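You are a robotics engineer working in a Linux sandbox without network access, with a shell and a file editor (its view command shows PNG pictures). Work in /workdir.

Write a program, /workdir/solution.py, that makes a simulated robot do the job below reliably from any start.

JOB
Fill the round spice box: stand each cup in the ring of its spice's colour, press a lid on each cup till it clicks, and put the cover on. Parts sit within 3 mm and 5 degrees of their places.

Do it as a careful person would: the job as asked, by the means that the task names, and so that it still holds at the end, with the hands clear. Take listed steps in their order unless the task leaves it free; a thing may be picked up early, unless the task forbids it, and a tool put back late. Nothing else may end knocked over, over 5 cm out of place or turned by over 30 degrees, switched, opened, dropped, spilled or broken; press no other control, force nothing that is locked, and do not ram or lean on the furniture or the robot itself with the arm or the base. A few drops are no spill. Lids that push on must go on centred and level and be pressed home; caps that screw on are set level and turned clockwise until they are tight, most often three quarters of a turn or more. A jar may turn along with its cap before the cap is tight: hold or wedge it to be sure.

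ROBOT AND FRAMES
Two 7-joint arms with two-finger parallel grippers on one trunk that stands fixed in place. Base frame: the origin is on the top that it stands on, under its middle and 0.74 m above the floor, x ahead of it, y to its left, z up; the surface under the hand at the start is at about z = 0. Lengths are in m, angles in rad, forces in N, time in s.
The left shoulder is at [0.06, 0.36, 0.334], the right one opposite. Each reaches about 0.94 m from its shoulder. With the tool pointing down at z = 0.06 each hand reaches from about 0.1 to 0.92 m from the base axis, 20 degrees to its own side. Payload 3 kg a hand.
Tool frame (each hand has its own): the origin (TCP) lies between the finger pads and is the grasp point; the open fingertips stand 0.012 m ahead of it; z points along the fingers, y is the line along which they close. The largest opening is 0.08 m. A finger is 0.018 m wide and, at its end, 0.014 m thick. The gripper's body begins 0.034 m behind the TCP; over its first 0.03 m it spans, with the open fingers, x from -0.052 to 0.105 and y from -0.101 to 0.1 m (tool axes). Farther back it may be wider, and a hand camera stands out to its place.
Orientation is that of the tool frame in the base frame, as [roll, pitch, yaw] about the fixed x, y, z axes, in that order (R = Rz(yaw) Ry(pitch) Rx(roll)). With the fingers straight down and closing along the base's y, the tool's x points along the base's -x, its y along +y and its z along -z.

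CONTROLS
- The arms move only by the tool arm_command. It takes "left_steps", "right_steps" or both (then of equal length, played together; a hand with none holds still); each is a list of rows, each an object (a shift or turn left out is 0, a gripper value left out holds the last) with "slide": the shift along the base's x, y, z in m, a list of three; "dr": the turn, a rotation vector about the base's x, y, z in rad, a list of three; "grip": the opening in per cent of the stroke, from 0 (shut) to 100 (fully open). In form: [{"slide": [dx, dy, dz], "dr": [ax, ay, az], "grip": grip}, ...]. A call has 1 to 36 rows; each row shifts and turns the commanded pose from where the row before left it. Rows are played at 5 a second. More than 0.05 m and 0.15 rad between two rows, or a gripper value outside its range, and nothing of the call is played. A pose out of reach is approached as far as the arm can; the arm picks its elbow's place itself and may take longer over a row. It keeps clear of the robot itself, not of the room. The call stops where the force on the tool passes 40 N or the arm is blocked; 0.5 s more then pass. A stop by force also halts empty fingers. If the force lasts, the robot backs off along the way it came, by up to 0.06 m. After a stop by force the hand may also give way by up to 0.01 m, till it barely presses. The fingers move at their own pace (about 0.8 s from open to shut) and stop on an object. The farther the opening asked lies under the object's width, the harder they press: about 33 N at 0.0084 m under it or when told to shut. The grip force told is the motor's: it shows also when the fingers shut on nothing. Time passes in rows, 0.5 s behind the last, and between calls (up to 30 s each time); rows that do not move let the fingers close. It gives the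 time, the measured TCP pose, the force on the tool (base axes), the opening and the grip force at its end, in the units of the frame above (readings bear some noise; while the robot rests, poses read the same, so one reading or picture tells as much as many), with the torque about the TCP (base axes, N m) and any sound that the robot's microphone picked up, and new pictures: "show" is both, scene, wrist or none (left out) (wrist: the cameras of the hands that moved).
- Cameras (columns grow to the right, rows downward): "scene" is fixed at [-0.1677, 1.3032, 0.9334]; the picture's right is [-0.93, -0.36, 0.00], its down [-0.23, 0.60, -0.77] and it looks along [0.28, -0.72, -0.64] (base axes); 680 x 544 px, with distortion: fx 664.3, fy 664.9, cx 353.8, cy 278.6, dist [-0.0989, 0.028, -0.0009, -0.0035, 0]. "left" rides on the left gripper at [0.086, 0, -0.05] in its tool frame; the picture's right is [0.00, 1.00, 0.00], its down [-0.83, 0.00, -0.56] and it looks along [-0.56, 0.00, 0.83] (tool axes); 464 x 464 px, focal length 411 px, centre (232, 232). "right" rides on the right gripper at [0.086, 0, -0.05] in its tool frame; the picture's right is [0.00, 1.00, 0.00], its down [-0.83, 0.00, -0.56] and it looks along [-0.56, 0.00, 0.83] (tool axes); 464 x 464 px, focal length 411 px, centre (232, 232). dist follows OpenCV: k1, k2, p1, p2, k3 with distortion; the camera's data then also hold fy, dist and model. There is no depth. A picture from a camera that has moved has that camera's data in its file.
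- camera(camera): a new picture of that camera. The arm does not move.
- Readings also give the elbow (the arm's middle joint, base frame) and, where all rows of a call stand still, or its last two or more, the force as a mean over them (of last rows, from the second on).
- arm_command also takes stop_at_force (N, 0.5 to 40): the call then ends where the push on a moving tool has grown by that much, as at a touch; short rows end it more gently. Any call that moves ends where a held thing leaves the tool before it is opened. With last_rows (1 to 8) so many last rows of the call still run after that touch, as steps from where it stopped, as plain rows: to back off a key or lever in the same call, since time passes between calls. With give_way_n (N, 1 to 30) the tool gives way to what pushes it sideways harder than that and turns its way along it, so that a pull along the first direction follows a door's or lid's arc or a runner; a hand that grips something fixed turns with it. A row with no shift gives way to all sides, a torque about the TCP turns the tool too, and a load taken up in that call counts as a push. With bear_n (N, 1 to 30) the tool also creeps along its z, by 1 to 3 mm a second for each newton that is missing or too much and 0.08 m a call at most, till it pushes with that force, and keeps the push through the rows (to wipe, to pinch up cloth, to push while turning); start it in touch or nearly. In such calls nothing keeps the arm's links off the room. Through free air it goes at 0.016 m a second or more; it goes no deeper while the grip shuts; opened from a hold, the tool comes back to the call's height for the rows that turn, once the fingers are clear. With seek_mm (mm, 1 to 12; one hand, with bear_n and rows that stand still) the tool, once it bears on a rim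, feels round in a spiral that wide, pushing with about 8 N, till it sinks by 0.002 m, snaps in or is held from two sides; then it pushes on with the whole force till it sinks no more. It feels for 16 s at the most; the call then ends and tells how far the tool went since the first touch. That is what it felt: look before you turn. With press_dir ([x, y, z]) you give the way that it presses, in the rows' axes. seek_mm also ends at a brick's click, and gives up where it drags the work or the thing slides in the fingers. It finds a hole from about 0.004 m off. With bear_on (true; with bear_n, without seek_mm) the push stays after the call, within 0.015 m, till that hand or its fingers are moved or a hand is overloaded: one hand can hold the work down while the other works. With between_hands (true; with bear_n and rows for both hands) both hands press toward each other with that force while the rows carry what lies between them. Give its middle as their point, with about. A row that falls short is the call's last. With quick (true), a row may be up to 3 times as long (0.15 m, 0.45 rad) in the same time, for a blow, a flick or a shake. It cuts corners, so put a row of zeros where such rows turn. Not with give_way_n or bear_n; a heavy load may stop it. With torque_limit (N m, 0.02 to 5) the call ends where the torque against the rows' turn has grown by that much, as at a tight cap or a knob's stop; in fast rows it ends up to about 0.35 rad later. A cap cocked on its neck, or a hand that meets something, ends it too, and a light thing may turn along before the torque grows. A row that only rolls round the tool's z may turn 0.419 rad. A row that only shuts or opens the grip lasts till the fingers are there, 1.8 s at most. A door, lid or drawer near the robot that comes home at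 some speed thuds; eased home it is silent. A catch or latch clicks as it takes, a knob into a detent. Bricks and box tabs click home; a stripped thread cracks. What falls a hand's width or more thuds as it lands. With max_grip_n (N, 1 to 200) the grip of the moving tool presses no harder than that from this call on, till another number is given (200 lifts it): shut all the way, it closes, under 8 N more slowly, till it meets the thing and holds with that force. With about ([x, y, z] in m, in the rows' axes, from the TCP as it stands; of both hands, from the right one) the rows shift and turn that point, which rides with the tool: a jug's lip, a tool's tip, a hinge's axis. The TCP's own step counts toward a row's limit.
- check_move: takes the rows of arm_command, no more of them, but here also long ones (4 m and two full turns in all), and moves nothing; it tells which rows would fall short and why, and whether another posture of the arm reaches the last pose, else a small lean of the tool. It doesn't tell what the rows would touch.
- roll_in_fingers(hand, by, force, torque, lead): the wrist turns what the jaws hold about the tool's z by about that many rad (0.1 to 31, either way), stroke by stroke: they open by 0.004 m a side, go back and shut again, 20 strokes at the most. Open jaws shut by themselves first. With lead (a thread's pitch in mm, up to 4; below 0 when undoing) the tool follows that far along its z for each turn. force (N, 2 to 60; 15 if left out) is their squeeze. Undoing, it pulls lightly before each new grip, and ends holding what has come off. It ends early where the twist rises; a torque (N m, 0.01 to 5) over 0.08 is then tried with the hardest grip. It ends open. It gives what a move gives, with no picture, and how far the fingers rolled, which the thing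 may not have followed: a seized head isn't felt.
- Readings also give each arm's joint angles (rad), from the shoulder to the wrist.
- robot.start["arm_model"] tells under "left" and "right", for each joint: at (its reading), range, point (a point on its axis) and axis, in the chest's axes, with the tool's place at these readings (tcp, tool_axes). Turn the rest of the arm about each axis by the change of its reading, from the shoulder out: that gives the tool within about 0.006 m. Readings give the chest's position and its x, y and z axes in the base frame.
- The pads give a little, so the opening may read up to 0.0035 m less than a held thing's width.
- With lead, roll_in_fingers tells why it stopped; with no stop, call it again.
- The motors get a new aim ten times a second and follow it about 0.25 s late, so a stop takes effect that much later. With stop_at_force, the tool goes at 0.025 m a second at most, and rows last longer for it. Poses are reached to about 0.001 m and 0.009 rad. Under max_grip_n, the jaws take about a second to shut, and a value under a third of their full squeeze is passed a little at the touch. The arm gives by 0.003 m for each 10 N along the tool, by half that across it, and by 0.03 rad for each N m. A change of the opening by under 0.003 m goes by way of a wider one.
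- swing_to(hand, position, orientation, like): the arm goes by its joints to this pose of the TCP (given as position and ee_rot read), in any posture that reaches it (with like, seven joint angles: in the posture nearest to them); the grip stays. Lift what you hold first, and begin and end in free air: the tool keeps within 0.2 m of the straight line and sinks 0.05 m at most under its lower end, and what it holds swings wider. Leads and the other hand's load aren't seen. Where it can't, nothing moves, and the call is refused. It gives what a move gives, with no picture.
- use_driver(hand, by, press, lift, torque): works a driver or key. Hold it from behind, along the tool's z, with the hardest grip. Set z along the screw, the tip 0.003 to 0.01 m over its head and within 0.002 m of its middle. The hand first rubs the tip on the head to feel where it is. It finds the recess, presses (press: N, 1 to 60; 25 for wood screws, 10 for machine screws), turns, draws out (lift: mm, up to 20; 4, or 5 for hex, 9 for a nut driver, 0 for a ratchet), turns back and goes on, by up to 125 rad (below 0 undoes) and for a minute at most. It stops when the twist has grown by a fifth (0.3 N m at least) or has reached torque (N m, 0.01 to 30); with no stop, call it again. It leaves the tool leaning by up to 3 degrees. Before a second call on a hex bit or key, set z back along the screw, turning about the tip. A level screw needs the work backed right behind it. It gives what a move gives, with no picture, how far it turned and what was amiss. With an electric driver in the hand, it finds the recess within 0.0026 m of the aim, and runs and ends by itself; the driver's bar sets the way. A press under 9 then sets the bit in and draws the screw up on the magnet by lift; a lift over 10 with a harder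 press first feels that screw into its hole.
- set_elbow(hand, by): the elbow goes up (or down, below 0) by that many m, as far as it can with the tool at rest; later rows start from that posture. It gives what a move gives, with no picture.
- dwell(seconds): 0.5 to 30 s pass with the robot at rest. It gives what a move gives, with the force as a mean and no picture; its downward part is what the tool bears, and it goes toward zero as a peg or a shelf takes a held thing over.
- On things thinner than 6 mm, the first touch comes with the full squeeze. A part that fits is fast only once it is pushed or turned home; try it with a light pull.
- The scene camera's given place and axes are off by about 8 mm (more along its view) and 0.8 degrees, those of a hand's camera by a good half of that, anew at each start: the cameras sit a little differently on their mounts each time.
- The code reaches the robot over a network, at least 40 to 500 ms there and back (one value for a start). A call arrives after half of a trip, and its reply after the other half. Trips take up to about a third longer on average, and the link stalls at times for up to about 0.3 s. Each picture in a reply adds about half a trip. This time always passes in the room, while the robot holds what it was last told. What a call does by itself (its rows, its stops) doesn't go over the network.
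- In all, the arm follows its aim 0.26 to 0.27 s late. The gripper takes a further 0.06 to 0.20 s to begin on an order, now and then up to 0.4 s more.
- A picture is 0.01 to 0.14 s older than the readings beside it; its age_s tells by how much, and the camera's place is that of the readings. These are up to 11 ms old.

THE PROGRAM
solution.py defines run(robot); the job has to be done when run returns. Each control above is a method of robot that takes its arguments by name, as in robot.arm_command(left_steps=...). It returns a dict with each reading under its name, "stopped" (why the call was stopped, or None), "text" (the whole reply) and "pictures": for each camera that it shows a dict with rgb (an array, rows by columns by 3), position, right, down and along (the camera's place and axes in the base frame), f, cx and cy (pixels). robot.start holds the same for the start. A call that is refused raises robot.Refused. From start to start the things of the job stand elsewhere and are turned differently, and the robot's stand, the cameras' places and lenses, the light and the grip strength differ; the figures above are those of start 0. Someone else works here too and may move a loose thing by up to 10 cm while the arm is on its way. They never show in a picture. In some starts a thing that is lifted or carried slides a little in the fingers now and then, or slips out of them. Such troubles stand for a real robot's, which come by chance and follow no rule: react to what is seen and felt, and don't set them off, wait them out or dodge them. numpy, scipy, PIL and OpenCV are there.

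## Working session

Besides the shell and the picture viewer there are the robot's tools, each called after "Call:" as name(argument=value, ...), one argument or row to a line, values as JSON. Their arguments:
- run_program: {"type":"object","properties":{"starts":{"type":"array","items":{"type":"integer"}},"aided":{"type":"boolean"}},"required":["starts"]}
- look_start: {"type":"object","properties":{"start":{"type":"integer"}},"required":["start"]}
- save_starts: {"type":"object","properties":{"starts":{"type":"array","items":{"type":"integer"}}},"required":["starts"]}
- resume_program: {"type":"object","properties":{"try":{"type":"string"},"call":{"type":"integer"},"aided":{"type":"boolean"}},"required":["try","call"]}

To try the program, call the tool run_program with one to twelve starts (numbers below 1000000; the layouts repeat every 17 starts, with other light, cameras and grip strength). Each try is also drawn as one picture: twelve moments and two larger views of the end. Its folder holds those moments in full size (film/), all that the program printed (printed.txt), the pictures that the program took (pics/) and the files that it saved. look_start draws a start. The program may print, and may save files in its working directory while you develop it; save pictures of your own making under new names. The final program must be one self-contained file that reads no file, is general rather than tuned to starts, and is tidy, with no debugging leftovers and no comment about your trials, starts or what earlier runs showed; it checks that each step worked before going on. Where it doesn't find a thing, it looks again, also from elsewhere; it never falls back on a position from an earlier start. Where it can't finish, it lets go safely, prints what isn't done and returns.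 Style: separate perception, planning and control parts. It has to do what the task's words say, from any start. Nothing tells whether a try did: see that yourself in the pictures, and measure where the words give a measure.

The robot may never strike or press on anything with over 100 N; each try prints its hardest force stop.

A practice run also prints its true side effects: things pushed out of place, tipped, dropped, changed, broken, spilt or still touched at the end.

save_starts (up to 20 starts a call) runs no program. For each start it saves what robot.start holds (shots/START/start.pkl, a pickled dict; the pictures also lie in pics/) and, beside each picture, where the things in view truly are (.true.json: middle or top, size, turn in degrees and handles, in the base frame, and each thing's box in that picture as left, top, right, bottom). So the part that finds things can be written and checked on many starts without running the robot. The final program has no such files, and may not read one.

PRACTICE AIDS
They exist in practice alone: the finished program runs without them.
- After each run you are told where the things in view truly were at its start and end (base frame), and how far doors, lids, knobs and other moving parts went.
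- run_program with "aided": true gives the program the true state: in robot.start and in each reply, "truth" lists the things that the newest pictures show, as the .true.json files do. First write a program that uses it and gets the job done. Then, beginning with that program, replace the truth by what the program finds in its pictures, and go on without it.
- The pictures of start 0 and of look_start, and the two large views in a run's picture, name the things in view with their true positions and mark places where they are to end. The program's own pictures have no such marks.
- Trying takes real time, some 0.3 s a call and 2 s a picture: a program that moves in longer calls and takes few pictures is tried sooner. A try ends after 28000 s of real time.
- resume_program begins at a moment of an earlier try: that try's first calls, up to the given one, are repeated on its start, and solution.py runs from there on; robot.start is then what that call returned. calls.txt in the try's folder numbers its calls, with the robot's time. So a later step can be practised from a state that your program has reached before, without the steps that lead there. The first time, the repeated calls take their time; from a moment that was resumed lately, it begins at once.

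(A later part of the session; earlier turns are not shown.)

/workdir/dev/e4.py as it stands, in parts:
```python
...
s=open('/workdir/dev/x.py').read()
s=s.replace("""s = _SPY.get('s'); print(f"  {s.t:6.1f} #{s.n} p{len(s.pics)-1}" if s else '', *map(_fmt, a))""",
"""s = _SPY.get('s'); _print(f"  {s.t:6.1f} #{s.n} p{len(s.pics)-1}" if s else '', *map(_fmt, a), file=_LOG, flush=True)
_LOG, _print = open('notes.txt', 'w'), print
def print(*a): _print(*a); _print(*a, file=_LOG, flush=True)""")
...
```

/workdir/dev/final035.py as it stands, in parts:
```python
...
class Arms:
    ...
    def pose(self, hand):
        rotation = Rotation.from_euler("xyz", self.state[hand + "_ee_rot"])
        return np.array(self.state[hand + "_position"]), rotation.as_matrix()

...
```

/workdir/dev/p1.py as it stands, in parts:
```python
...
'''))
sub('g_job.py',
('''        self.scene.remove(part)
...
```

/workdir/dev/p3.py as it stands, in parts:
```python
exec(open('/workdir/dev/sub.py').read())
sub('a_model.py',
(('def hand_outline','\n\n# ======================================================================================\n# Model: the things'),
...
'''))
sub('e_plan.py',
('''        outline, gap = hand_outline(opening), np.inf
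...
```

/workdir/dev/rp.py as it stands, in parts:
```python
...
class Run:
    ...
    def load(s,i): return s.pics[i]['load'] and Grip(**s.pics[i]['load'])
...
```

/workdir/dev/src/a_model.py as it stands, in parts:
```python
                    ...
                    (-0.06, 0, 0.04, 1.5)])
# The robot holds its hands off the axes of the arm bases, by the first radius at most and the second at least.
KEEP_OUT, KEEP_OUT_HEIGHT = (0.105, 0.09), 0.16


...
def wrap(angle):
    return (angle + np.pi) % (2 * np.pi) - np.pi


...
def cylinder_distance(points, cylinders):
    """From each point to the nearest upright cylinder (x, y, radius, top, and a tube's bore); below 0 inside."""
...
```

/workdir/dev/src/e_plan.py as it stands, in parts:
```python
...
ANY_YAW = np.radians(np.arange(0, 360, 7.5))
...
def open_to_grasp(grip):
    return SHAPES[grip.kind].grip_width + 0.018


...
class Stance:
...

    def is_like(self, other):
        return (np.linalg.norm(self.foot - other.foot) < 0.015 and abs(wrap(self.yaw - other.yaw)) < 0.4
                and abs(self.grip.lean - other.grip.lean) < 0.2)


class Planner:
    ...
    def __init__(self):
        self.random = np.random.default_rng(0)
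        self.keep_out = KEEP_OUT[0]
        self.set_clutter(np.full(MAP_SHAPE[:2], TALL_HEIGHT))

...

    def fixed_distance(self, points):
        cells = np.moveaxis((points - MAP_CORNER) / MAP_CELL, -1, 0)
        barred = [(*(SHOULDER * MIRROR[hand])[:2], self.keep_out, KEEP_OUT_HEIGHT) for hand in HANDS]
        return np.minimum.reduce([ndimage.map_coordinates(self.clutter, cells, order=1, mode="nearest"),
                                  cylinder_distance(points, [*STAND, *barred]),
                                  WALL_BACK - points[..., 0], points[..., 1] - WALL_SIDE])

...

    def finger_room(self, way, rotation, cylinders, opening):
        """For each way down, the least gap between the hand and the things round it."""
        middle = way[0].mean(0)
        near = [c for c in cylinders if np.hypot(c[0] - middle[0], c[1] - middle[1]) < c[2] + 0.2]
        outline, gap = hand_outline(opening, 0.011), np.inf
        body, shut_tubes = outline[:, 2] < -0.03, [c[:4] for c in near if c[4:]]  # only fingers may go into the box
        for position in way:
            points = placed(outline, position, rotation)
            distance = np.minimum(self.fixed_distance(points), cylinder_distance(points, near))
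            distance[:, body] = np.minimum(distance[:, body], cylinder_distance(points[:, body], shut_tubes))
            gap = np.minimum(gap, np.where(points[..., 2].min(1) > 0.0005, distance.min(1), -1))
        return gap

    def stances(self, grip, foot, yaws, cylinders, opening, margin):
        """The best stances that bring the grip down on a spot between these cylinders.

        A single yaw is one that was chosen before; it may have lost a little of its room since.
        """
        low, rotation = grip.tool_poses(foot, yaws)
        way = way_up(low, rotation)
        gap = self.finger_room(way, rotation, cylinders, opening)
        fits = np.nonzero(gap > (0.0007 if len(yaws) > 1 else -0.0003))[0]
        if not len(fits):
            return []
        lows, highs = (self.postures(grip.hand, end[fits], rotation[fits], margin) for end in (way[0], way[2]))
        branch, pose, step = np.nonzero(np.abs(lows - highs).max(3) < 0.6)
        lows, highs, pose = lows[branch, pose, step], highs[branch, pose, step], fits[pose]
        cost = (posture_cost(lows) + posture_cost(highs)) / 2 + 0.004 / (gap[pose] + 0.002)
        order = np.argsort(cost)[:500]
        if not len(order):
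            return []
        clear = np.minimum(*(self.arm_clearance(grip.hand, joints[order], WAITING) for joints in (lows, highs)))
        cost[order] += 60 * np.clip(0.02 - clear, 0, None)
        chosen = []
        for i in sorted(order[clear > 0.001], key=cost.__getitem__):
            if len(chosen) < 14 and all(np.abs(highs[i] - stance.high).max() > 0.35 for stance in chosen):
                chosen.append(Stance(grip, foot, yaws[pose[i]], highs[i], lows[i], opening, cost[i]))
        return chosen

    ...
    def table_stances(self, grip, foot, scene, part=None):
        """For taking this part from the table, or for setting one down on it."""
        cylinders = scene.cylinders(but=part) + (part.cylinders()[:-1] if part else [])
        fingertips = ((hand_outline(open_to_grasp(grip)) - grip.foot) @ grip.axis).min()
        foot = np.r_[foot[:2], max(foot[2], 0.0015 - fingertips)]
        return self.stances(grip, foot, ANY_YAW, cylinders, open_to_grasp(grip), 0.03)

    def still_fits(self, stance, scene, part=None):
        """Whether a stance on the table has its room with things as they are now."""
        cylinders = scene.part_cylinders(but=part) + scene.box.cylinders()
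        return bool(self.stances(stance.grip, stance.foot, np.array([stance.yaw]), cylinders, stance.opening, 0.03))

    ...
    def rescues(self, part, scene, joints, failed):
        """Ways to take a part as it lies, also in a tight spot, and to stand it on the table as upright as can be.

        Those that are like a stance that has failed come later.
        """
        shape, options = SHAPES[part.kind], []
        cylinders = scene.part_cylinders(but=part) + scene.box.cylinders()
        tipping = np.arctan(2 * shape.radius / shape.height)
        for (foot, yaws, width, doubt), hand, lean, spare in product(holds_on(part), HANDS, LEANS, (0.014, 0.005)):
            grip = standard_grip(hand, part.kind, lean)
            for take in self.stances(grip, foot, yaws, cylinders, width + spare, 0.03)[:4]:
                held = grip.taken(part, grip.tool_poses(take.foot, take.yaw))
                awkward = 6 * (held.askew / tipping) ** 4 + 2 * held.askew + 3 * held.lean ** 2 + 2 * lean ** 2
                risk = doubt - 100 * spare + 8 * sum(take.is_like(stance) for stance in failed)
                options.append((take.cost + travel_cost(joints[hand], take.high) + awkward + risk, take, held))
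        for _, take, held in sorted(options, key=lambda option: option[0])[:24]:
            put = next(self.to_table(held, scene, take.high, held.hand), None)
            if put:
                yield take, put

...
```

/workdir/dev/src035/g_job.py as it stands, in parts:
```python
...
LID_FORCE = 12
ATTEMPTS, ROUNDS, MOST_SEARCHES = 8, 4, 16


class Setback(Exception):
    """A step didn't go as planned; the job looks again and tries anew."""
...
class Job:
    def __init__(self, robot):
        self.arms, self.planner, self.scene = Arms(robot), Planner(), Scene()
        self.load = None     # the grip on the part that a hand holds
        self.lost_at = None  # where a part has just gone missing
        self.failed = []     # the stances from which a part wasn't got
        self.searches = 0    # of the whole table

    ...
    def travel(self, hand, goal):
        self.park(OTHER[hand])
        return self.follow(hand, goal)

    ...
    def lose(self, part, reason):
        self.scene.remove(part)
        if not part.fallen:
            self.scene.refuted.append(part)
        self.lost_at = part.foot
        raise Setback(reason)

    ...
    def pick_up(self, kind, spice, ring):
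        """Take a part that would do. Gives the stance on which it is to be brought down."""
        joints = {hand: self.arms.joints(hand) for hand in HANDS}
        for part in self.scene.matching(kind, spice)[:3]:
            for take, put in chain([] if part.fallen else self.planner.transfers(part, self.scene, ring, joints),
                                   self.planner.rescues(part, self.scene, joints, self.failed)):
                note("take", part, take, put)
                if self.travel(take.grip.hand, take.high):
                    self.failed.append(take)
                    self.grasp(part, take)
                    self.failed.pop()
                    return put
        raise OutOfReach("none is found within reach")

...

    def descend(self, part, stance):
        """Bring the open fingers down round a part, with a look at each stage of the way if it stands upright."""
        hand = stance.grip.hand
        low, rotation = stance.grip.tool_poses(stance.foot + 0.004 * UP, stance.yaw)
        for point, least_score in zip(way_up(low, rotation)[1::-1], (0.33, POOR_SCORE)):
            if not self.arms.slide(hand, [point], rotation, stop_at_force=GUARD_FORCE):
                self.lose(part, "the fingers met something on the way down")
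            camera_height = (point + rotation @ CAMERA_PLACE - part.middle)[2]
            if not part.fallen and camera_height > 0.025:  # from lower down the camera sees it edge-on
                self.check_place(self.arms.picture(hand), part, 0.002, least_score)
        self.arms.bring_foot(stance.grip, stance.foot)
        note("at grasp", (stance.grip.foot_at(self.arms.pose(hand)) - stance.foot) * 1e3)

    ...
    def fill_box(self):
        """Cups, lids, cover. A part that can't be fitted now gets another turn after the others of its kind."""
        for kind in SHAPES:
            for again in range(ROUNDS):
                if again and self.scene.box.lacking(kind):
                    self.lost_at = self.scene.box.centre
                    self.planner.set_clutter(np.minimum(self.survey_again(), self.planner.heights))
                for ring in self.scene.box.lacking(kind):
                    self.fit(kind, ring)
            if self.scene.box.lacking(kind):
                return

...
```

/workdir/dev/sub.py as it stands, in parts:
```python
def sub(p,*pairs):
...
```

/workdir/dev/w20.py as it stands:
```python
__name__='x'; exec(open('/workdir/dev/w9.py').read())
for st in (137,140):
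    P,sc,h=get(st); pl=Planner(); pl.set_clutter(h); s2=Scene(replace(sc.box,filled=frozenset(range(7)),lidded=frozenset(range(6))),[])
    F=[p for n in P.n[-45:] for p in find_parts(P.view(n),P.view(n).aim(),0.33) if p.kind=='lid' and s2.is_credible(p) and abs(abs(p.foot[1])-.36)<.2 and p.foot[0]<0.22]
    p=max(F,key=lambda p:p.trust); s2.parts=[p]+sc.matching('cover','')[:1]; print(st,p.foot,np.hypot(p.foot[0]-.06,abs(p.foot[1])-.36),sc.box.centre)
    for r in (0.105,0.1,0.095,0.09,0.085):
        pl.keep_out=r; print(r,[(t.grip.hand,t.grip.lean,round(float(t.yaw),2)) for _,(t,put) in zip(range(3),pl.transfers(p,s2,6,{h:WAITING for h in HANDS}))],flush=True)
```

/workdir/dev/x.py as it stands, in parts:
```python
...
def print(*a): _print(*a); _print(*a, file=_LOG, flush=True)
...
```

```bash
cd /workdir; cat > /tmp/e.py <<'E'
exec(open('/workdir/dev/sub.py').read())
sub('a_model.py',('''# The robot holds its hands off the axes of the arm bases, by the first radius at most and the second at least.
KEEP_OUT, KEEP_OUT_HEIGHT = (0.105, 0.09), 0.16
''','''# The robot's own guard holds a hand about so far off the axis of an arm base, up to this height.
KEEP_OUT, KEEP_OUT_HEIGHT = 0.105, 0.16
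'''))
sub('e_plan.py',
('''        self.keep_out = KEEP_OUT[0]
''','''        self.leeway = 0.0  # to take a part, a hand may try to go so much nearer to an arm base
'''),
('def fixed_distance(self, points):','def fixed_distance(self, points, leeway=0.0):'),
('self.keep_out, KEEP_OUT_HEIGHT','KEEP_OUT - leeway, KEEP_OUT_HEIGHT'),
('def finger_room(self, way, rotation, cylinders, opening):','def finger_room(self, way, rotation, cylinders, opening, leeway):'),
('distance = np.minimum(self.fixed_distance(points), cylinder_distance(points, near))','distance = np.minimum(self.fixed_distance(points, leeway), cylinder_distance(points, near))'),
('def stances(self, grip, foot, yaws, cylinders, opening, margin):','def stances(self, grip, foot, yaws, cylinders, opening, margin, leeway=0.0):'),
('gap = self.finger_room(way, rotation, cylinders, opening)','gap = self.finger_room(way, rotation, cylinders, opening, leeway)'),
('return self.stances(grip, foot, ANY_YAW, cylinders, open_to_grasp(grip), 0.03)','return self.stances(grip, foot, ANY_YAW, cylinders, open_to_grasp(grip), 0.03, self.leeway if part else 0.0)'),
('''        return bool(self.stances(stance.grip, stance.foot, np.array([stance.yaw]), cylinders, stance.opening, 0.03))''',
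'''        return bool(self.stances(stance.grip, stance.foot, np.array([stance.yaw]), cylinders, stance.opening, 0.03,
                                 self.leeway if part else 0.0))'''),
('cylinders, width + spare, 0.03)[:4]','cylinders, width + spare, 0.03, self.leeway)[:4]'),
('''    def is_like(self, other):
        return (np.linalg.norm(self.foot - other.foot) < 0.015 and abs(wrap(self.yaw - other.yaw)) < 0.4
                and abs(self.grip.lean - other.grip.lean) < 0.2)''',
'''    def is_like(self, other, angle=0.4):
        return (np.linalg.norm(self.foot - other.foot) < 0.015 and abs(wrap(self.yaw - other.yaw)) < angle
                and abs(self.grip.lean - other.grip.lean) < angle / 2)'''))
sub('g_job.py',
('ATTEMPTS, ROUNDS, MOST_SEARCHES = 8, 4, 16\n','ATTEMPTS, ROUNDS, MOST_SEARCHES = 8, 4, 16\nLEEWAY_PER_ROUND = 0.005\n'),
('''        self.searches = 0 ''','''        self.barred = []     # those of them to which the arm doesn't go all the way
        self.searches = 0 '''),
('''                if self.travel(take.grip.hand, take.high):
''','''                barred = any(take.is_like(stance, 0.18) for stance in self.barred)
                if not barred and self.travel(take.grip.hand, take.high):
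'''),
('''    def descend(self, part, stance):''','''    def check_arrival(self, stance, point):
        if np.linalg.norm(self.arms.pose(stance.grip.hand)[0] - point) > 0.005:
            self.barred.append(stance)
            raise Setback("the arm stops short of it")

    def descend(self, part, stance):'''),
('''                self.lose(part, "the fingers met something on the way down")
''','''                self.lose(part, "the fingers met something on the way down")
            self.check_arrival(stance, point)
'''),
('''            for again in range(ROUNDS):
''','''            for again in range(ROUNDS):
                self.planner.leeway = again * LEEWAY_PER_ROUND
'''))
E
python3 /tmp/e.py; python3 dev/final.py; grep -h "at grasp" runs/0[2-4]*/printed.txt | wc -l; cat > dev/w21.py <<'E'
exec(open('/workdir/dev/rp.py').read())
E=[]
for f in sorted(glob.glob('/workdir/runs/*/spy.pkl'))[-30:]:
    try: L=pickle.load(open(f,'rb'))['log']
    except Exception as e: continue
    prev=None
    for n,k,r in L:
        if n=='arm_command' and prev and k.get('stop_at_force')==5 and not r.get('stopped') and 'left_position' in r:
            h='left' if 'left_steps' in k else 'right'; d=np.sum([s.get('slide',[0,0,0]) for s in k[h+'_steps']],0)
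            if d[2]<-0.02 and r[h+'_opening']>0.052: E.append(np.linalg.norm(np.array(prev[h+'_position'])+d-r[h+'_position']))
        if 'left_position' in r: prev=r
print(len(E),np.percentile(E,[50,90,99,99.9,100])*1e3,np.sort(E)[-10:]*1e3)
E
timeout 100 python3 dev/w21.py
```

```text
unused ['_', '__init__']
undefined set()
2155 lines; 0 long
0
734 [0.96  1.671 2.438 3.083 3.682] [2.417 2.422 2.446 2.497 2.525 2.619 2.653 2.751 2.865 3.682]
```

```bash
cd /workdir; sed -i 's/\[0\] - point) > 0.005:/[0] - point) > 0.006:/' dev/src/g_job.py; python3 dev/final.py; cp solution.py dev/final046.py; rm -rf dev/src046; cp -r dev/src dev/src046; sed -i 's/pl.keep_out=r/pl.leeway=0.105-r/; s/for st in (137,140)/for st in (140,)/; s/(0.105,0.1,0.095,0.09,0.085)/(0.105,0.095)/' dev/w20.py; timeout 100 python3 dev/w20.py; tail -3 solution.py
```

```text
unused ['_', '__init__']
undefined set()
2155 lines; 0 long
140 [0.145 0.281 0.   ] 0.11583235109883881 [0.422 0.237 0.   ]
0.105 []
0.095 [('right', -0.55, 2.36), ('right', -0.55, 2.36), ('right', -0.55, 2.36)]

def run(robot):
    Job(robot).work()
```

Call:
run_program(
  starts=[148,149,150,151,152,153,154,155,156,157,158,159],
)

```text
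start 148: the program ran to its end; ended at 1091 s after 568 calls; force stops 0; side effects: none; picture: runs/046_start148/film.png
truly, at the start (base frame, m): round spice box middle [0.342, 0.153, 0.018], turned -91.0 degrees; salt cup middle [0.403, -0.282, 0.02], turned 130.0 degrees; turmeric cup middle [0.12, -0.088, 0.02], turned -134.0 degrees; chilli cup middle [0.138, 0.033, 0.02], turned 104.0 degrees; cardamom cup middle [0.123, -0.173, 0.02], turned 47.0 degrees; pepper cup middle [0.353, -0.16, 0.02], turned -108.0 degrees; coriander cup middle [0.303, -0.019, 0.02], turned 141.0 degrees; cinnamon cup middle [0.392, -0.059, 0.02], turned -94.0 degrees; box cover middle [0.402, 0.425, 0.028], turned 91.0 degrees; cup lid middle [0.477, -0.15, 0.006], turned -62.0 degrees; cup lid middle [0.265, -0.213, 0.006], turned 23.0 degrees; cup lid middle [0.056, 0.17, 0.006], turned 21.0 degrees; cup lid middle [0.14, 0.135, 0.006], turned -161.0 degrees; cup lid middle [0.205, 0.544, 0.006], turned -15.0 degrees; cup lid middle [0.355, 0.605, 0.006], turned 64.0 degrees; leaflet middle [0.628, 0.034, 0.133], turned -90.0 degrees
truly, at the end (base frame, m): round spice box middle [0.342, 0.153, 0.018], turned -91.0 degrees; salt cup middle [0.341, 0.154, 0.024], turned 144.0 degrees; turmeric cup middle [0.288, 0.187, 0.024], turned 94.0 degrees; chilli cup middle [0.286, 0.124, 0.024], turned 96.0 degrees; cardamom cup middle [0.341, 0.089, 0.024], turned -52.0 degrees; pepper cup middle [0.396, 0.121, 0.024], turned -27.0 degrees; coriander cup middle [0.398, 0.185, 0.024], turned 141.0 degrees; cinnamon cup middle [0.343, 0.218, 0.024], turned -110.0 degrees; box cover middle [0.342, 0.154, 0.054], turned 77.0 degrees; cup lid middle [0.396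, 0.121, 0.043], turned -93.0 degrees; cup lid middle [0.341, 0.154, 0.043], turned 105.0 degrees; cup lid middle [0.286, 0.124, 0.043], turned 5.0 degrees; cup lid middle [0.288, 0.187, 0.043], turned -165.0 degrees; cup lid middle [0.398, 0.185, 0.043], turned -51.0 degrees; cup lid middle [0.343, 0.218, 0.043], turned -79.0 degrees; cup lid middle [0.341, 0.089, 0.043], turned -64.0 degrees
Done.

start 149: the program ran to its end; ended at 927 s after 564 calls; force stops 0; side effects: none; picture: runs/046_start149/film.png
truly, at the start (base frame, m): round spice box middle [0.329, 0.454, 0.018], turned -91.0 degrees; salt cup middle [0.514, 0.031, 0.02], turned 152.0 degrees; turmeric cup middle [0.397, 0.252, 0.02], turned 90.0 degrees; chilli cup middle [0.531, 0.29, 0.02], turned 112.0 degrees; cardamom cup middle [0.283, 0.206, 0.02], turned -99.0 degrees; pepper cup middle [0.314, 0.283, 0.02], turned -68.0 degrees; coriander cup middle [0.529, 0.182, 0.02], turned 68.0 degrees; cinnamon cup middle [0.431, 0.034, 0.02], turned -125.0 degrees; box cover middle [0.4, 0.698, 0.028], turned 90.0 degrees; cup lid middle [0.148, 0.16, 0.006], turned -1.0 degrees; cup lid middle [0.378, 0.164, 0.006], turned -154.0 degrees; cup lid middle [0.291, 0.867, 0.006], turned -30.0 degrees; cup lid middle [0.2, 0.661, 0.006], turned 162.0 degrees; cup lid middle [0.093, 0.529, 0.006], turned 81.0 degrees; cup lid middle [0.174, 0.745, 0.006], turned -54.0 degrees; cup lid middle [0.029, 0.724, 0.006], turned -69.0 degrees
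truly, at the end (base frame, m): round spice box middle [0.329, 0.453, 0.018], turned -91.0 degrees; salt cup middle [0.328, 0.452, 0.024], turned 174.0 degrees; turmeric cup middle [0.274, 0.486, 0.024], turned 94.0 degrees; chilli cup middle [0.273, 0.421, 0.024], turned -61.0 degrees; cardamom cup middle [0.329, 0.389, 0.024], turned -106.0 degrees; pepper cup middle [0.383, 0.42, 0.024], turned -9.0 degrees; coriander cup middle [0.385, 0.484, 0.024], turned 153.0 degrees; cinnamon cup middle [0.33, 0.516, 0.024], turned -57.0 degrees; box cover middle [0.329, 0.453, 0.054], turned 51.0 degrees; cup lid middle [0.329, 0.389, 0.043], turned -16.0 degrees; cup lid middle [0.328, 0.452, 0.043], turned -87.0 degrees; cup lid middle [0.274, 0.486, 0.043], turned -109.0 degrees; cup lid middle [0.383, 0.42, 0.043], turned 94.0 degrees; cup lid middle [0.385, 0.484, 0.043], turned 16.0 degrees; cup lid middle [0.33, 0.516, 0.043], turned -130.0 degrees; cup lid middle [0.273, 0.421, 0.043], turned -153.0 degrees
Done.

start 150: the program ran to its end; ended at 1205 s after 691 calls; force stops 0; side effects: none; picture: runs/046_start150/film.png
truly, at the start (base frame, m): round spice box middle [0.359, 0.253, 0.018], turned -96.0 degrees; salt cup middle [0.175, -0.122, 0.02], turned -115.0 degrees; turmeric cup middle [0.18, -0.206, 0.02], turned 5.0 degrees; chilli cup middle [0.164, 0.086, 0.02], turned 25.0 degrees; cardamom cup middle [0.534, -0.046, 0.02], turned 93.0 degrees; coriander cup middle [0.278, -0.143, 0.02], turned -48.0 degrees; cinnamon cup middle [0.507, 0.033, 0.02], turned -70.0 degrees; box cover middle [0.422, 0.509, 0.028], turned 86.0 degrees; cup lid middle [0.383, 0.031, 0.006], turned -11.0 degrees; cup lid middle [0.407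, -0.11, 0.006], turned 169.0 degrees; cup lid middle [0.244, 0.467, 0.006], turned 119.0 degrees; cup lid middle [0.166, 0.272, 0.006], turned -2.0 degrees; cup lid middle [0.076, 0.5, 0.006], turned 57.0 degrees; cup lid middle [0.256, 0.675, 0.006], turned -36.0 degrees; cup lid middle [0.402, 0.677, 0.006], turned 134.0 degrees; leaflet middle [0.66, 0.301, 0.133], turned -92.0 degrees
truly, at the end (base frame, m): round spice box middle [0.359, 0.254, 0.018], turned -96.0 degrees; salt cup middle [0.359, 0.255, 0.024], turned -7.0 degrees; turmeric cup middle [0.309, 0.291, 0.024], turned 13.0 degrees; chilli cup middle [0.302, 0.229, 0.024], turned 78.0 degrees; cardamom cup middle [0.352, 0.19, 0.024], turned 80.0 degrees; pepper cup middle [0.411, 0.216, 0.024], turned -48.0 degrees; coriander cup middle [0.416, 0.28, 0.024], turned -70.0 degrees; cinnamon cup middle [0.366, 0.317, 0.024], turned -68.0 degrees; box cover middle [0.359, 0.254, 0.054], turned 97.0 degrees; cup lid middle [0.359, 0.255, 0.043], turned 7.0 degrees; cup lid middle [0.309, 0.291, 0.043], turned -84.0 degrees; cup lid middle [0.302, 0.229, 0.043], turned 3.0 degrees; cup lid middle [0.352, 0.19, 0.043], turned -45.0 degrees; cup lid middle [0.366, 0.317, 0.043], turned -101.0 degrees; cup lid middle [0.416, 0.28, 0.043], turned -87.0 degrees; cup lid middle [0.411, 0.216, 0.043], turned 82.0 degrees
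lid: it has left the fingers
cover: things aren't placed as they were
Done.

start 151: the program ran to its end; ended at 1075 s after 569 calls; force stops 0; side effects: none; picture: runs/046_start151/film.png
truly, at the start (base frame, m): round spice box middle [0.327, -0.049, 0.018], turned -89.0 degrees; salt cup middle [0.397, -0.276, 0.02], turned -148.0 degrees; turmeric cup middle [0.302, -0.261, 0.02], turned 97.0 degrees; chilli cup middle [0.162, -0.138, 0.02], turned -9.0 degrees; cardamom cup middle [0.255, -0.372, 0.02], turned 8.0 degrees; pepper cup middle [0.488, -0.489, 0.02], turned 125.0 degrees; coriander cup middle [0.108, -0.05, 0.02], turned -149.0 degrees; cinnamon cup middle [0.531, -0.327, 0.02], turned 71.0 degrees; box cover middle [0.404, 0.224, 0.028], turned 88.0 degrees; cup lid middle [0.41, -0.364, 0.006], turned -42.0 degrees; cup lid middle [0.381, -0.464, 0.006], turned 76.0 degrees; cup lid middle [0.042, 0.237, 0.006], turned -146.0 degrees; cup lid middle [0.186, -0.22, 0.006], turned -19.0 degrees; cup lid middle [0.162, 0.25, 0.006], turned 65.0 degrees; cup lid middle [0.154, 0.144, 0.006], turned -46.0 degrees; cup lid middle [0.243, 0.299, 0.006], turned 72.0 degrees
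truly, at the end (base frame, m): round spice box middle [0.327, -0.049, 0.018], turned -89.0 degrees; salt cup middle [0.326, -0.05, 0.024], turned -138.0 degrees; turmeric cup middle [0.271, -0.018, 0.024], turned 131.0 degrees; chilli cup middle [0.272, -0.082, 0.024], turned 59.0 degrees; cardamom cup middle [0.327, -0.113, 0.024], turned 75.0 degrees; pepper cup middle [0.382, -0.08, 0.024], turned -152.0 degrees; coriander cup middle [0.381, -0.017, 0.024], turned -73.0 degrees; cinnamon cup middle [0.326, 0.014, 0.024], turned 140.0 degrees; box cover middle [0.327, -0.049, 0.054], turned 59.0 degrees; cup lid middle [0.326, -0.05, 0.043], turned -48.0 degrees; cup lid middle [0.272, -0.082, 0.043], turned -170.0 degrees; cup lid middle [0.271, -0.018, 0.043], turned -159.0 degrees; cup lid middle [0.327, -0.113, 0.043], turned -5.0 degrees; cup lid middle [0.381, -0.017, 0.043], turned 21.0 degrees; cup lid middle [0.326, 0.014, 0.043], turned -90.0 degrees; cup lid middle [0.382, -0.08, 0.043], turned 80.0 degrees
Done.

start 152: the program ran to its end; ended at 874 s after 543 calls; force stops 0; side effects: none; picture: runs/046_start152/film.png
truly, at the start (base frame, m): round spice box middle [0.323, 0.035, 0.018], turned -85.0 degrees; salt cup middle [0.5, -0.203, 0.02], turned 89.0 degrees; turmeric cup middle [0.426, -0.249, 0.02], turned -76.0 degrees; chilli cup middle [0.163, -0.147, 0.02], turned 93.0 degrees; cardamom cup middle [0.265, -0.304, 0.02], turned -153.0 degrees; pepper cup middle [0.337, -0.189, 0.02], turned 110.0 degrees; coriander cup middle [0.559, -0.346, 0.02], turned -149.0 degrees; cinnamon cup middle [0.513, 0.027, 0.02], turned -143.0 degrees; box cover middle [0.372, 0.302, 0.028], turned 97.0 degrees;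 cup lid middle [0.424, -0.164, 0.006], turned 122.0 degrees; cup lid middle [0.107, 0.077, 0.006], turned 170.0 degrees; cup lid middle [0.093, 0.155, 0.006], turned 113.0 degrees; cup lid middle [0.199, 0.45, 0.006], turned -44.0 degrees; cup lid middle [0.197, 0.285, 0.006], turned 91.0 degrees; cup lid middle [0.298, 0.489, 0.006], turned -11.0 degrees; leaflet middle [0.666, 0.003, 0.133], turned -90.0 degrees
truly, at the end (base frame, m): round spice box middle [0.323, 0.035, 0.018], turned -85.0 degrees; salt cup middle [0.323, 0.036, 0.024], turned 141.0 degrees; turmeric cup middle [0.266, 0.063, 0.024], turned -48.0 degrees; chilli cup middle [0.272, 0.0, 0.024], turned 100.0 degrees; cardamom cup middle [0.329, -0.028, 0.024], turned -102.0 degrees; pepper cup middle [0.381, 0.009, 0.024], turned 131.0 degrees; coriander cup middle [0.376, 0.071, 0.024], turned -129.0 degrees; cinnamon cup middle [0.319, 0.098, 0.024], turned -48.0 degrees; box cover middle [0.323, 0.036, 0.054], turned 140.0 degrees; cup lid middle [0.323, 0.036, 0.043], turned 151.0 degrees; cup lid middle [0.266, 0.063, 0.043], turned -96.0 degrees; cup lid middle [0.272, 0.0, 0.043], turned 70.0 degrees; cup lid middle [0.329, -0.028, 0.043], turned 140.0 degrees; cup lid middle [0.319, 0.098, 0.043], turned -146.0 degrees; cup lid middle [0.381, 0.009, 0.043], turned -9.0 degrees; cup lid middle [0.376, 0.071, 0.043], turned -149.0 degrees
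cover: things aren't placed as they were
Done.

start 153: the program ran to its end; ended at 1629 s after 861 calls; force stops 0; side effects: none; picture: runs/046_start153/film.png
truly, at the start (base frame, m): round spice box middle [0.335, 0.34, 0.018], turned -90.0 degrees; salt cup middle [0.402, -0.059, 0.02], turned -122.0 degrees; turmeric cup middle [0.238, 0.15, 0.02], turned -154.0 degrees; chilli cup middle [0.33, 0.177, 0.02], turned -74.0 degrees; cardamom cup middle [0.097, 0.095, 0.02], turned 95.0 degrees; pepper cup middle [0.231, -0.073, 0.02], turned -6.0 degrees; coriander cup middle [0.319, -0.027, 0.02], turned 123.0 degrees; cinnamon cup middle [0.432, 0.102, 0.02], turned 0.0 degrees; box cover middle [0.4, 0.626, 0.028], turned 95.0 degrees; cup lid middle [0.3, 0.07, 0.006], turned 165.0 degrees; cup lid middle [0.507, 0.371, 0.006], turned -169.0 degrees; cup lid middle [0.229, 0.524, 0.006], turned 75.0 degrees; cup lid middle [0.097, 0.703, 0.006], turned 14.0 degrees; cup lid middle [0.153, 0.452, 0.006], turned 169.0 degrees; cup lid middle [0.213, 0.687, 0.006], turned -34.0 degrees; narrow sleeve middle [0.41, -0.18, 0.036], turned 90.0 degrees
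truly, at the end (base frame, m): round spice box middle [0.336, 0.341, 0.018], turned -90.0 degrees; salt cup middle [0.336, 0.341, 0.024], turned -120.0 degrees; turmeric cup middle [0.281, 0.373, 0.024], turned 135.0 degrees; chilli cup middle [0.28, 0.31, 0.024], turned -98.0 degrees; cardamom cup middle [0.337, 0.277, 0.024], turned 115.0 degrees; pepper cup middle [0.39, 0.308, 0.024], turned -81.0 degrees; coriander cup middle [0.391, 0.372, 0.024], turned -71.0 degrees; cinnamon cup middle [0.336, 0.404, 0.024], turned 130.0 degrees; box cover middle [0.334, 0.341, 0.054], turned -18.0 degrees; cup lid middle [0.337, 0.277, 0.043], turned 154.0 degrees; cup lid middle [0.336, 0.341, 0.043], turned -144.0 degrees; cup lid middle [0.336, 0.404, 0.043], turned -175.0 degrees; cup lid middle [0.281, 0.373, 0.043], turned -18.0 degrees; cup lid middle [0.391, 0.372, 0.043], turned -99.0 degrees; cup lid middle [0.28, 0.31, 0.043], turned 99.0 degrees; cup lid middle [0.39, 0.308, 0.043], turned -162.0 degrees
salt cup: it has left the fingers
salt cup: it has left the fingers
salt cup: it isn't where it was seen
lid: things aren't placed as they were
Done.

start 154: the program ran to its end; ended at 1277 s after 681 calls; force stops 0; side effects: none; picture: runs/046_start154/film.png
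truly, at the start (base frame, m): round spice box middle [0.334, 0.009, 0.018], turned -92.0 degrees; salt cup middle [0.285, -0.212, 0.02], turned -39.0 degrees; turmeric cup middle [0.235, -0.377, 0.02], turned 62.0 degrees; chilli cup middle [0.121, -0.244, 0.02], turned 61.0 degrees; cardamom cup middle [0.495, -0.046, 0.02], turned -175.0 degrees; pepper cup middle [0.126, -0.065, 0.02], turned -103.0 degrees; coriander cup middle [0.513, 0.087, 0.02], turned -146.0 degrees; cinnamon cup middle [0.515, -0.17, 0.02], turned -116.0 degrees; box cover middle [0.426, 0.269, 0.028], turned 89.0 degrees; cup lid middle [0.206, -0.213, 0.006], turned -169.0 degrees; cup lid middle [0.453, -0.273, 0.006], turned 86.0 degrees; cup lid middle [0.234, 0.365, 0.006], turned -11.0 degrees; cup lid middle [0.247, 0.269, 0.006], turned 180.0 degrees; cup lid middle [0.326, 0.458, 0.006], turned -128.0 degrees; leaflet middle [0.667, 0.017, 0.133], turned -91.0 degrees; narrow sleeve middle [0.41, -0.48, 0.036], turned 90.0 degrees
truly, at the end (base frame, m): round spice box middle [0.334, 0.009, 0.018], turned -92.0 degrees; salt cup middle [0.334, 0.01, 0.024], turned -18.0 degrees; turmeric cup middle [0.279, 0.043, 0.024], turned 67.0 degrees; chilli cup middle [0.277, -0.021, 0.024], turned 71.0 degrees; cardamom cup middle [0.332, -0.055, 0.024], turned 126.0 degrees; pepper cup middle [0.388, -0.024, 0.024], turned -68.0 degrees; coriander cup middle [0.39, 0.039, 0.024], turned -119.0 degrees; cinnamon cup middle [0.335, 0.073, 0.024], turned -12.0 degrees; box cover middle [0.334, 0.009, 0.054], turned 49.0 degrees; cup lid middle [0.334, 0.01, 0.043], turned -155.0 degrees; cup lid middle [0.39, 0.039, 0.043], turned 37.0 degrees; cup lid middle [0.335, 0.073, 0.043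], turned -58.0 degrees; cup lid middle [0.332, -0.055, 0.043], turned -20.0 degrees; cup lid middle [0.279, 0.043, 0.043], turned -174.0 degrees; cup lid middle [0.388, -0.024, 0.043], turned 143.0 degrees; cup lid middle [0.277, -0.021, 0.043], turned -54.0 degrees
chilli cup: it isn't where it was seen
pepper cup: it has left the fingers
lid: it has left the fingers
lid: the box or the hold isn't as planned
lid: it has left the fingers
Done.

start 155: the program ran to its end; ended at 1110 s after 607 calls; force stops 0; side effects: none; picture: runs/046_start155/film.png
truly, at the start (base frame, m): round spice box middle [0.367, -0.062, 0.018], turned -86.0 degrees; salt cup middle [0.377, -0.319, 0.02], turned 112.0 degrees; turmeric cup middle [0.304, -0.473, 0.02], turned -118.0 degrees; chilli cup middle [0.253, -0.227, 0.02], turned -108.0 degrees; cardamom cup middle [0.46, -0.225, 0.02], turned 55.0 degrees; pepper cup middle [0.163, -0.163, 0.02], turned 45.0 degrees; coriander cup middle [0.281, -0.343, 0.02], turned 4.0 degrees; cinnamon cup middle [0.474, -0.432, 0.02], turned 141.0 degrees; box cover middle [0.41, 0.195, 0.028], turned 84.0 degrees; cup lid middle [0.355, -0.229, 0.006], turned 24.0 degrees; cup lid middle [0.074, -0.224, 0.006], turned 38.0 degrees; cup lid middle [0.202, 0.061, 0.006], turned 115.0 degrees; cup lid middle [0.198, -0.022, 0.006], turned -145.0 degrees; cup lid middle [0.471, 0.355, 0.006], turned 178.0 degrees; cup lid middle [0.051, 0.148, 0.006], turned 49.0 degrees; cup lid middle [0.148, 0.264, 0.006], turned 161.0 degrees
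truly, at the end (base frame, m): round spice box middle [0.367, -0.062, 0.018], turned -86.0 degrees; salt cup middle [0.367, -0.062, 0.024], turned 130.0 degrees; turmeric cup middle [0.31, -0.034, 0.024], turned 171.0 degrees; chilli cup middle [0.315, -0.097, 0.024], turned -150.0 degrees; cardamom cup middle [0.372, -0.126, 0.024], turned -1.0 degrees; pepper cup middle [0.424, -0.091, 0.024], turned 109.0 degrees; coriander cup middle [0.421, -0.027, 0.024], turned -45.0 degrees; cinnamon cup middle [0.363, 0.001, 0.024], turned -155.0 degrees; box cover middle [0.366, -0.063, 0.054], turned 36.0 degrees; cup lid middle [0.31, -0.034, 0.043], turned 65.0 degrees; cup lid middle [0.363, 0.001, 0.043], turned 20.0 degrees; cup lid middle [0.424, -0.091, 0.043], turned 104.0 degrees; cup lid middle [0.315, -0.097, 0.043], turned -127.0 degrees; cup lid middle [0.367, -0.062, 0.043], turned 105.0 degrees; cup lid middle [0.421, -0.027, 0.043], turned -82.0 degrees; cup lid middle [0.372, -0.126, 0.043], turned -112.0 degrees
Done.

start 156: the program ran to its end; ended at 1130 s after 630 calls; force stops 0; side effects: none; picture: runs/046_start156/film.png
truly, at the start (base frame, m): round spice box middle [0.339, 0.336, 0.018], turned -3.0 degrees; salt cup middle [0.283, -0.066, 0.02], turned -137.0 degrees; turmeric cup middle [0.147, 0.17, 0.02], turned 173.0 degrees; chilli cup middle [0.326, 0.045, 0.02], turned 156.0 degrees; cardamom cup middle [0.339, 0.161, 0.02], turned -91.0 degrees; pepper cup middle [0.189, -0.086, 0.02], turned -157.0 degrees; coriander cup middle [0.504, 0.264, 0.02], turned 130.0 degrees; cinnamon cup middle [0.404, 0.08, 0.02], turned -75.0 degrees; box cover middle [0.385, 0.597, 0.028], turned 91.0 degrees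; cup lid middle [0.195, 0.048, 0.006], turned 48.0 degrees; cup lid middle [0.448, 0.168, 0.006], turned 71.0 degrees; cup lid middle [0.515, 0.395, 0.006], turned -86.0 degrees; cup lid middle [0.355, 0.755, 0.006], turned 8.0 degrees; leaflet middle [0.665, 0.329, 0.133], turned -90.0 degrees; narrow sleeve middle [0.41, -0.18, 0.036], turned 90.0 degrees; steel post middle [0.33, -0.19, 0.072], turned 90.0 degrees
truly, at the end (base frame, m): round spice box middle [0.339, 0.336, 0.018], turned -2.0 degrees; salt cup middle [0.34, 0.337, 0.024], turned 159.0 degrees; turmeric cup middle [0.306, 0.283, 0.024], turned 164.0 degrees; chilli cup middle [0.369, 0.28, 0.024], turned 79.0 degrees; cardamom cup middle [0.402, 0.334, 0.024], turned -119.0 degrees; pepper cup middle [0.372, 0.39, 0.024], turned 12.0 degrees; coriander cup middle [0.309, 0.393, 0.024], turned -119.0 degrees; cinnamon cup middle [0.276, 0.339, 0.024], turned -152.0 degrees; box cover middle [0.339, 0.336, 0.054], turned -16.0 degrees; cup lid middle [0.306, 0.283, 0.043], turned 46.0 degrees; cup lid middle [0.34, 0.337, 0.043], turned 90.0 degrees; cup lid middle [0.402, 0.334, 0.043], turned 167.0 degrees; cup lid middle [0.369, 0.28, 0.043], turned -88.0 degrees; cup lid middle [0.372, 0.39, 0.043], turned -92.0 degrees; cup lid middle [0.309, 0.393, 0.043], turned 84.0 degrees; cup lid middle [0.276, 0.339, 0.043], turned -47.0 degrees
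truly, parts that move: brown mailer right outer wall turns from 90 (shut) to 0 (open) degrees: -0 at the start, -0 to -0 on the way, -0 at the end; brown mailer right front ear turns from 90 (shut) to 0 (open) degrees: -0 at the start, -0 to -0 on the way, -0 at the end
cardamom cup: it isn't where it was seen
Done.

start 157: the program ran to its end; ended at 921 s after 563 calls; force stops 0; side effects: none; picture: runs/046_start157/film.png
truly, at the start (base frame, m): round spice box middle [0.422, 0.237, 0.018], turned -11.0 degrees; salt cup middle [0.252, -0.182, 0.02], turned 158.0 degrees; turmeric cup middle [0.187, -0.016, 0.02], turned -23.0 degrees; chilli cup middle [0.063, 0.155, 0.02], turned -58.0 degrees; cardamom cup middle [0.234, 0.076, 0.02], turned 113.0 degrees; pepper cup middle [0.105, 0.001, 0.02], turned -170.0 degrees; coriander cup middle [0.504, -0.124, 0.02], turned 72.0 degrees; cinnamon cup middle [0.488, 0.057, 0.02], turned -166.0 degrees; box cover middle [0.358, 0.519, 0.028], turned 86.0 degrees; cup lid middle [0.339, 0.042, 0.006], turned 59.0 degrees; cup lid middle [0.306, -0.101, 0.006], turned -60.0 degrees; cup lid middle [0.18, 0.444, 0.006], turned 96.0 degrees; cup lid middle [0.193, 0.255, 0.006], turned -88.0 degrees; cup lid middle [0.315, 0.687, 0.006], turned -80.0 degrees; cup lid middle [0.418, 0.696, 0.006], turned 129.0 degrees; leaflet middle [0.667, 0.258, 0.133], turned -90.0 degrees
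truly, at the end (base frame, m): round spice box middle [0.422, 0.237, 0.018], turned -11.0 degrees; salt cup middle [0.421, 0.237, 0.024], turned -138.0 degrees; turmeric cup middle [0.38, 0.189, 0.024], turned -12.0 degrees; chilli cup middle [0.442, 0.177, 0.024], turned -47.0 degrees; cardamom cup middle [0.484, 0.224, 0.024], turned 103.0 degrees; pepper cup middle [0.463, 0.285, 0.024], turned 60.0 degrees; coriander cup middle [0.4, 0.296, 0.024], turned 84.0 degrees; cinnamon cup middle [0.359, 0.25, 0.024], turned 153.0 degrees; box cover middle [0.421, 0.236, 0.054], turned 60.0 degrees; cup lid middle [0.421, 0.237, 0.043], turned 71.0 degrees; cup lid middle [0.4, 0.296, 0.043], turned 4.0 degrees; cup lid middle [0.38, 0.189, 0.043], turned -51.0 degrees; cup lid middle [0.359, 0.25, 0.043], turned -62.0 degrees; cup lid middle [0.484, 0.224, 0.043], turned 18.0 degrees; cup lid middle [0.442, 0.177, 0.043], turned -166.0 degrees; cup lid middle [0.463, 0.285, 0.043], turned 58.0 degrees
salt cup: it isn't where it was seen
Done.

start 158: the program ran to its end; ended at 1300 s after 677 calls; force stops 0; side effects: none; picture: runs/046_start158/film.png
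truly, at the start (base frame, m): round spice box middle [0.335, 0.44, 0.018], turned -90.0 degrees; salt cup middle [0.456, 0.1, 0.02], turned -79.0 degrees; turmeric cup middle [0.363, 0.241, 0.02], turned -161.0 degrees; cardamom cup middle [0.294, 0.08, 0.02], turned 149.0 degrees; pepper cup middle [0.181, 0.483, 0.02], turned -94.0 degrees; cinnamon cup middle [0.502, 0.329, 0.02], turned 27.0 degrees; box cover middle [0.425, 0.678, 0.028], turned 93.0 degrees; cup lid middle [0.502, 0.469, 0.006], turned 57.0 degrees; cup lid middle [0.464, 0.213, 0.006], turned -164.0 degrees; cup lid middle [0.053, 0.596, 0.006], turned -15.0 degrees; cup lid middle [0.27, 0.225, 0.006], turned -87.0 degrees; cup lid middle [0.174, 0.615, 0.006], turned -110.0 degrees; cup lid middle [0.12, 0.764, 0.006], turned 25.0 degrees; cup lid middle [0.341, 0.853, 0.006], turned 25.0 degrees; narrow sleeve middle [0.41, -0.08, 0.036], turned 90.0 degrees; steel post middle [0.33, -0.09, 0.072], turned 90.0 degrees
truly, at the end (base frame, m): round spice box middle [0.333, 0.439, 0.018], turned -91.0 degrees; salt cup middle [0.334, 0.438, 0.024], turned 39.0 degrees; turmeric cup middle [0.279, 0.472, 0.024], turned -140.0 degrees; chilli cup middle [0.277, 0.408, 0.024], turned 72.0 degrees; cardamom cup middle [0.333, 0.375, 0.024], turned -136.0 degrees; pepper cup middle [0.387, 0.405, 0.024], turned -164.0 degrees; coriander cup middle [0.388, 0.469, 0.024], turned -21.0 degrees; cinnamon cup middle [0.334, 0.502, 0.024], turned -79.0 degrees; box cover middle [0.333, 0.439, 0.054], turned 24.0 degrees; cup lid middle [0.277, 0.408, 0.043], turned 32.0 degrees; cup lid middle [0.334, 0.502, 0.043], turned -128.0 degrees; cup lid middle [0.333, 0.375, 0.043], turned -142.0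 degrees; cup lid middle [0.334, 0.438, 0.043], turned -81.0 degrees; cup lid middle [0.279, 0.472, 0.043], turned -133.0 degrees; cup lid middle [0.387, 0.405, 0.043], turned -74.0 degrees; cup lid middle [0.388, 0.469, 0.043], turned -28.0 degrees
cardamom cup: it isn't where it was seen
Done.

start 159: the program ran to its end; ended at 1074 s after 550 calls; force stops 0; side effects: none; picture: runs/046_start159/film.png
truly, at the start (base frame, m): round spice box middle [0.335, -0.063, 0.018], turned -85.0 degrees; turmeric cup middle [0.506, -0.082, 0.02], turned -71.0 degrees; chilli cup middle [0.106, -0.009, 0.02], turned 76.0 degrees; cardamom cup middle [0.325, -0.352, 0.02], turned -88.0 degrees; coriander cup middle [0.434, -0.248, 0.02], turned 99.0 degrees; cinnamon cup middle [0.474, -0.345, 0.02], turned 153.0 degrees; box cover middle [0.414, 0.178, 0.028], turned 91.0 degrees; cup lid middle [0.482, -0.448, 0.006], turned 170.0 degrees; cup lid middle [0.329, -0.496, 0.006], turned 128.0 degrees; cup lid middle [0.137, 0.105, 0.006], turned 100.0 degrees; cup lid middle [0.244, 0.119, 0.006], turned -51.0 degrees; cup lid middle [0.195, 0.324, 0.006], turned 22.0 degrees; cup lid middle [0.07, 0.217, 0.006], turned 144.0 degrees; cup lid middle [0.306, 0.347, 0.006], turned 157.0 degrees; leaflet middle [0.654, -0.099, 0.133], turned -89.0 degrees; narrow sleeve middle [0.41, -0.58, 0.036], turned 90.0 degrees
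truly, at the end (base frame, m): round spice box middle [0.334, -0.063, 0.018], turned -85.0 degrees; salt cup middle [0.334, -0.062, 0.024], turned -126.0 degrees; turmeric cup middle [0.276, -0.037, 0.024], turned 83.0 degrees; chilli cup middle [0.282, -0.1, 0.024], turned 141.0 degrees; cardamom cup middle [0.339, -0.127, 0.024], turned -62.0 degrees; pepper cup middle [0.391, -0.09, 0.024], turned 74.0 degrees; coriander cup middle [0.385, -0.027, 0.024], turned 157.0 degrees; cinnamon cup middle [0.328, 0.001, 0.024], turned -157.0 degrees; box cover middle [0.332, -0.064, 0.054], turned 65.0 degrees; cup lid middle [0.328, 0.001, 0.043], turned -141.0 degrees; cup lid middle [0.334, -0.062, 0.043], turned 59.0 degrees; cup lid middle [0.282, -0.1, 0.043], turned 75.0 degrees; cup lid middle [0.339, -0.127, 0.043], turned -62.0 degrees; cup lid middle [0.276, -0.037, 0.043], turned 65.0 degrees; cup lid middle [0.391, -0.09, 0.043], turned -106.0 degrees; cup lid middle [0.385, -0.027, 0.043], turned 103.0 degrees
truly, parts that move: brown mailer right outer wall turns from 90 (shut) to 0 (open) degrees: -0 at the start, -0 to -0 on the way, -0 at the end
Done.
```

View /workdir/runs/046_start154/film.png

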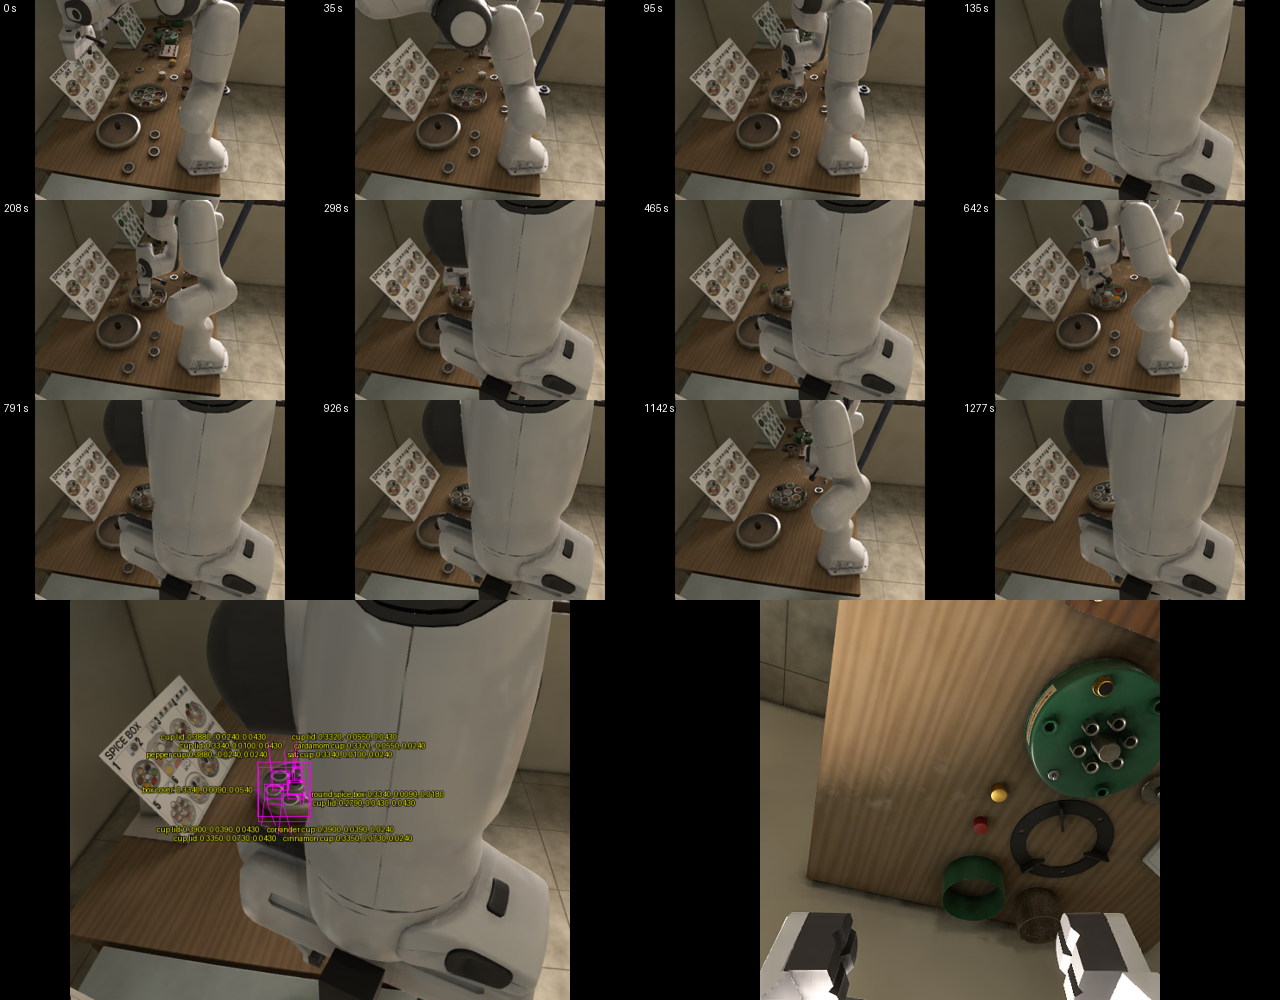

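```bash
cd /workdir; cmp solution.py dev/final046.py && cmp solution.py runs/046_start154/solution.py && echo same; grep -n -E "open\(|pickle|truth|note\(|print\(|TODO|debug" solution.py; grep -n -i -E "#.*(trial|start [0-9]|run [0-9]|earlier)" solution.py
```

```text
same
2084:        print(f"{name}: {setback}")
2150:        print(self.report())
```

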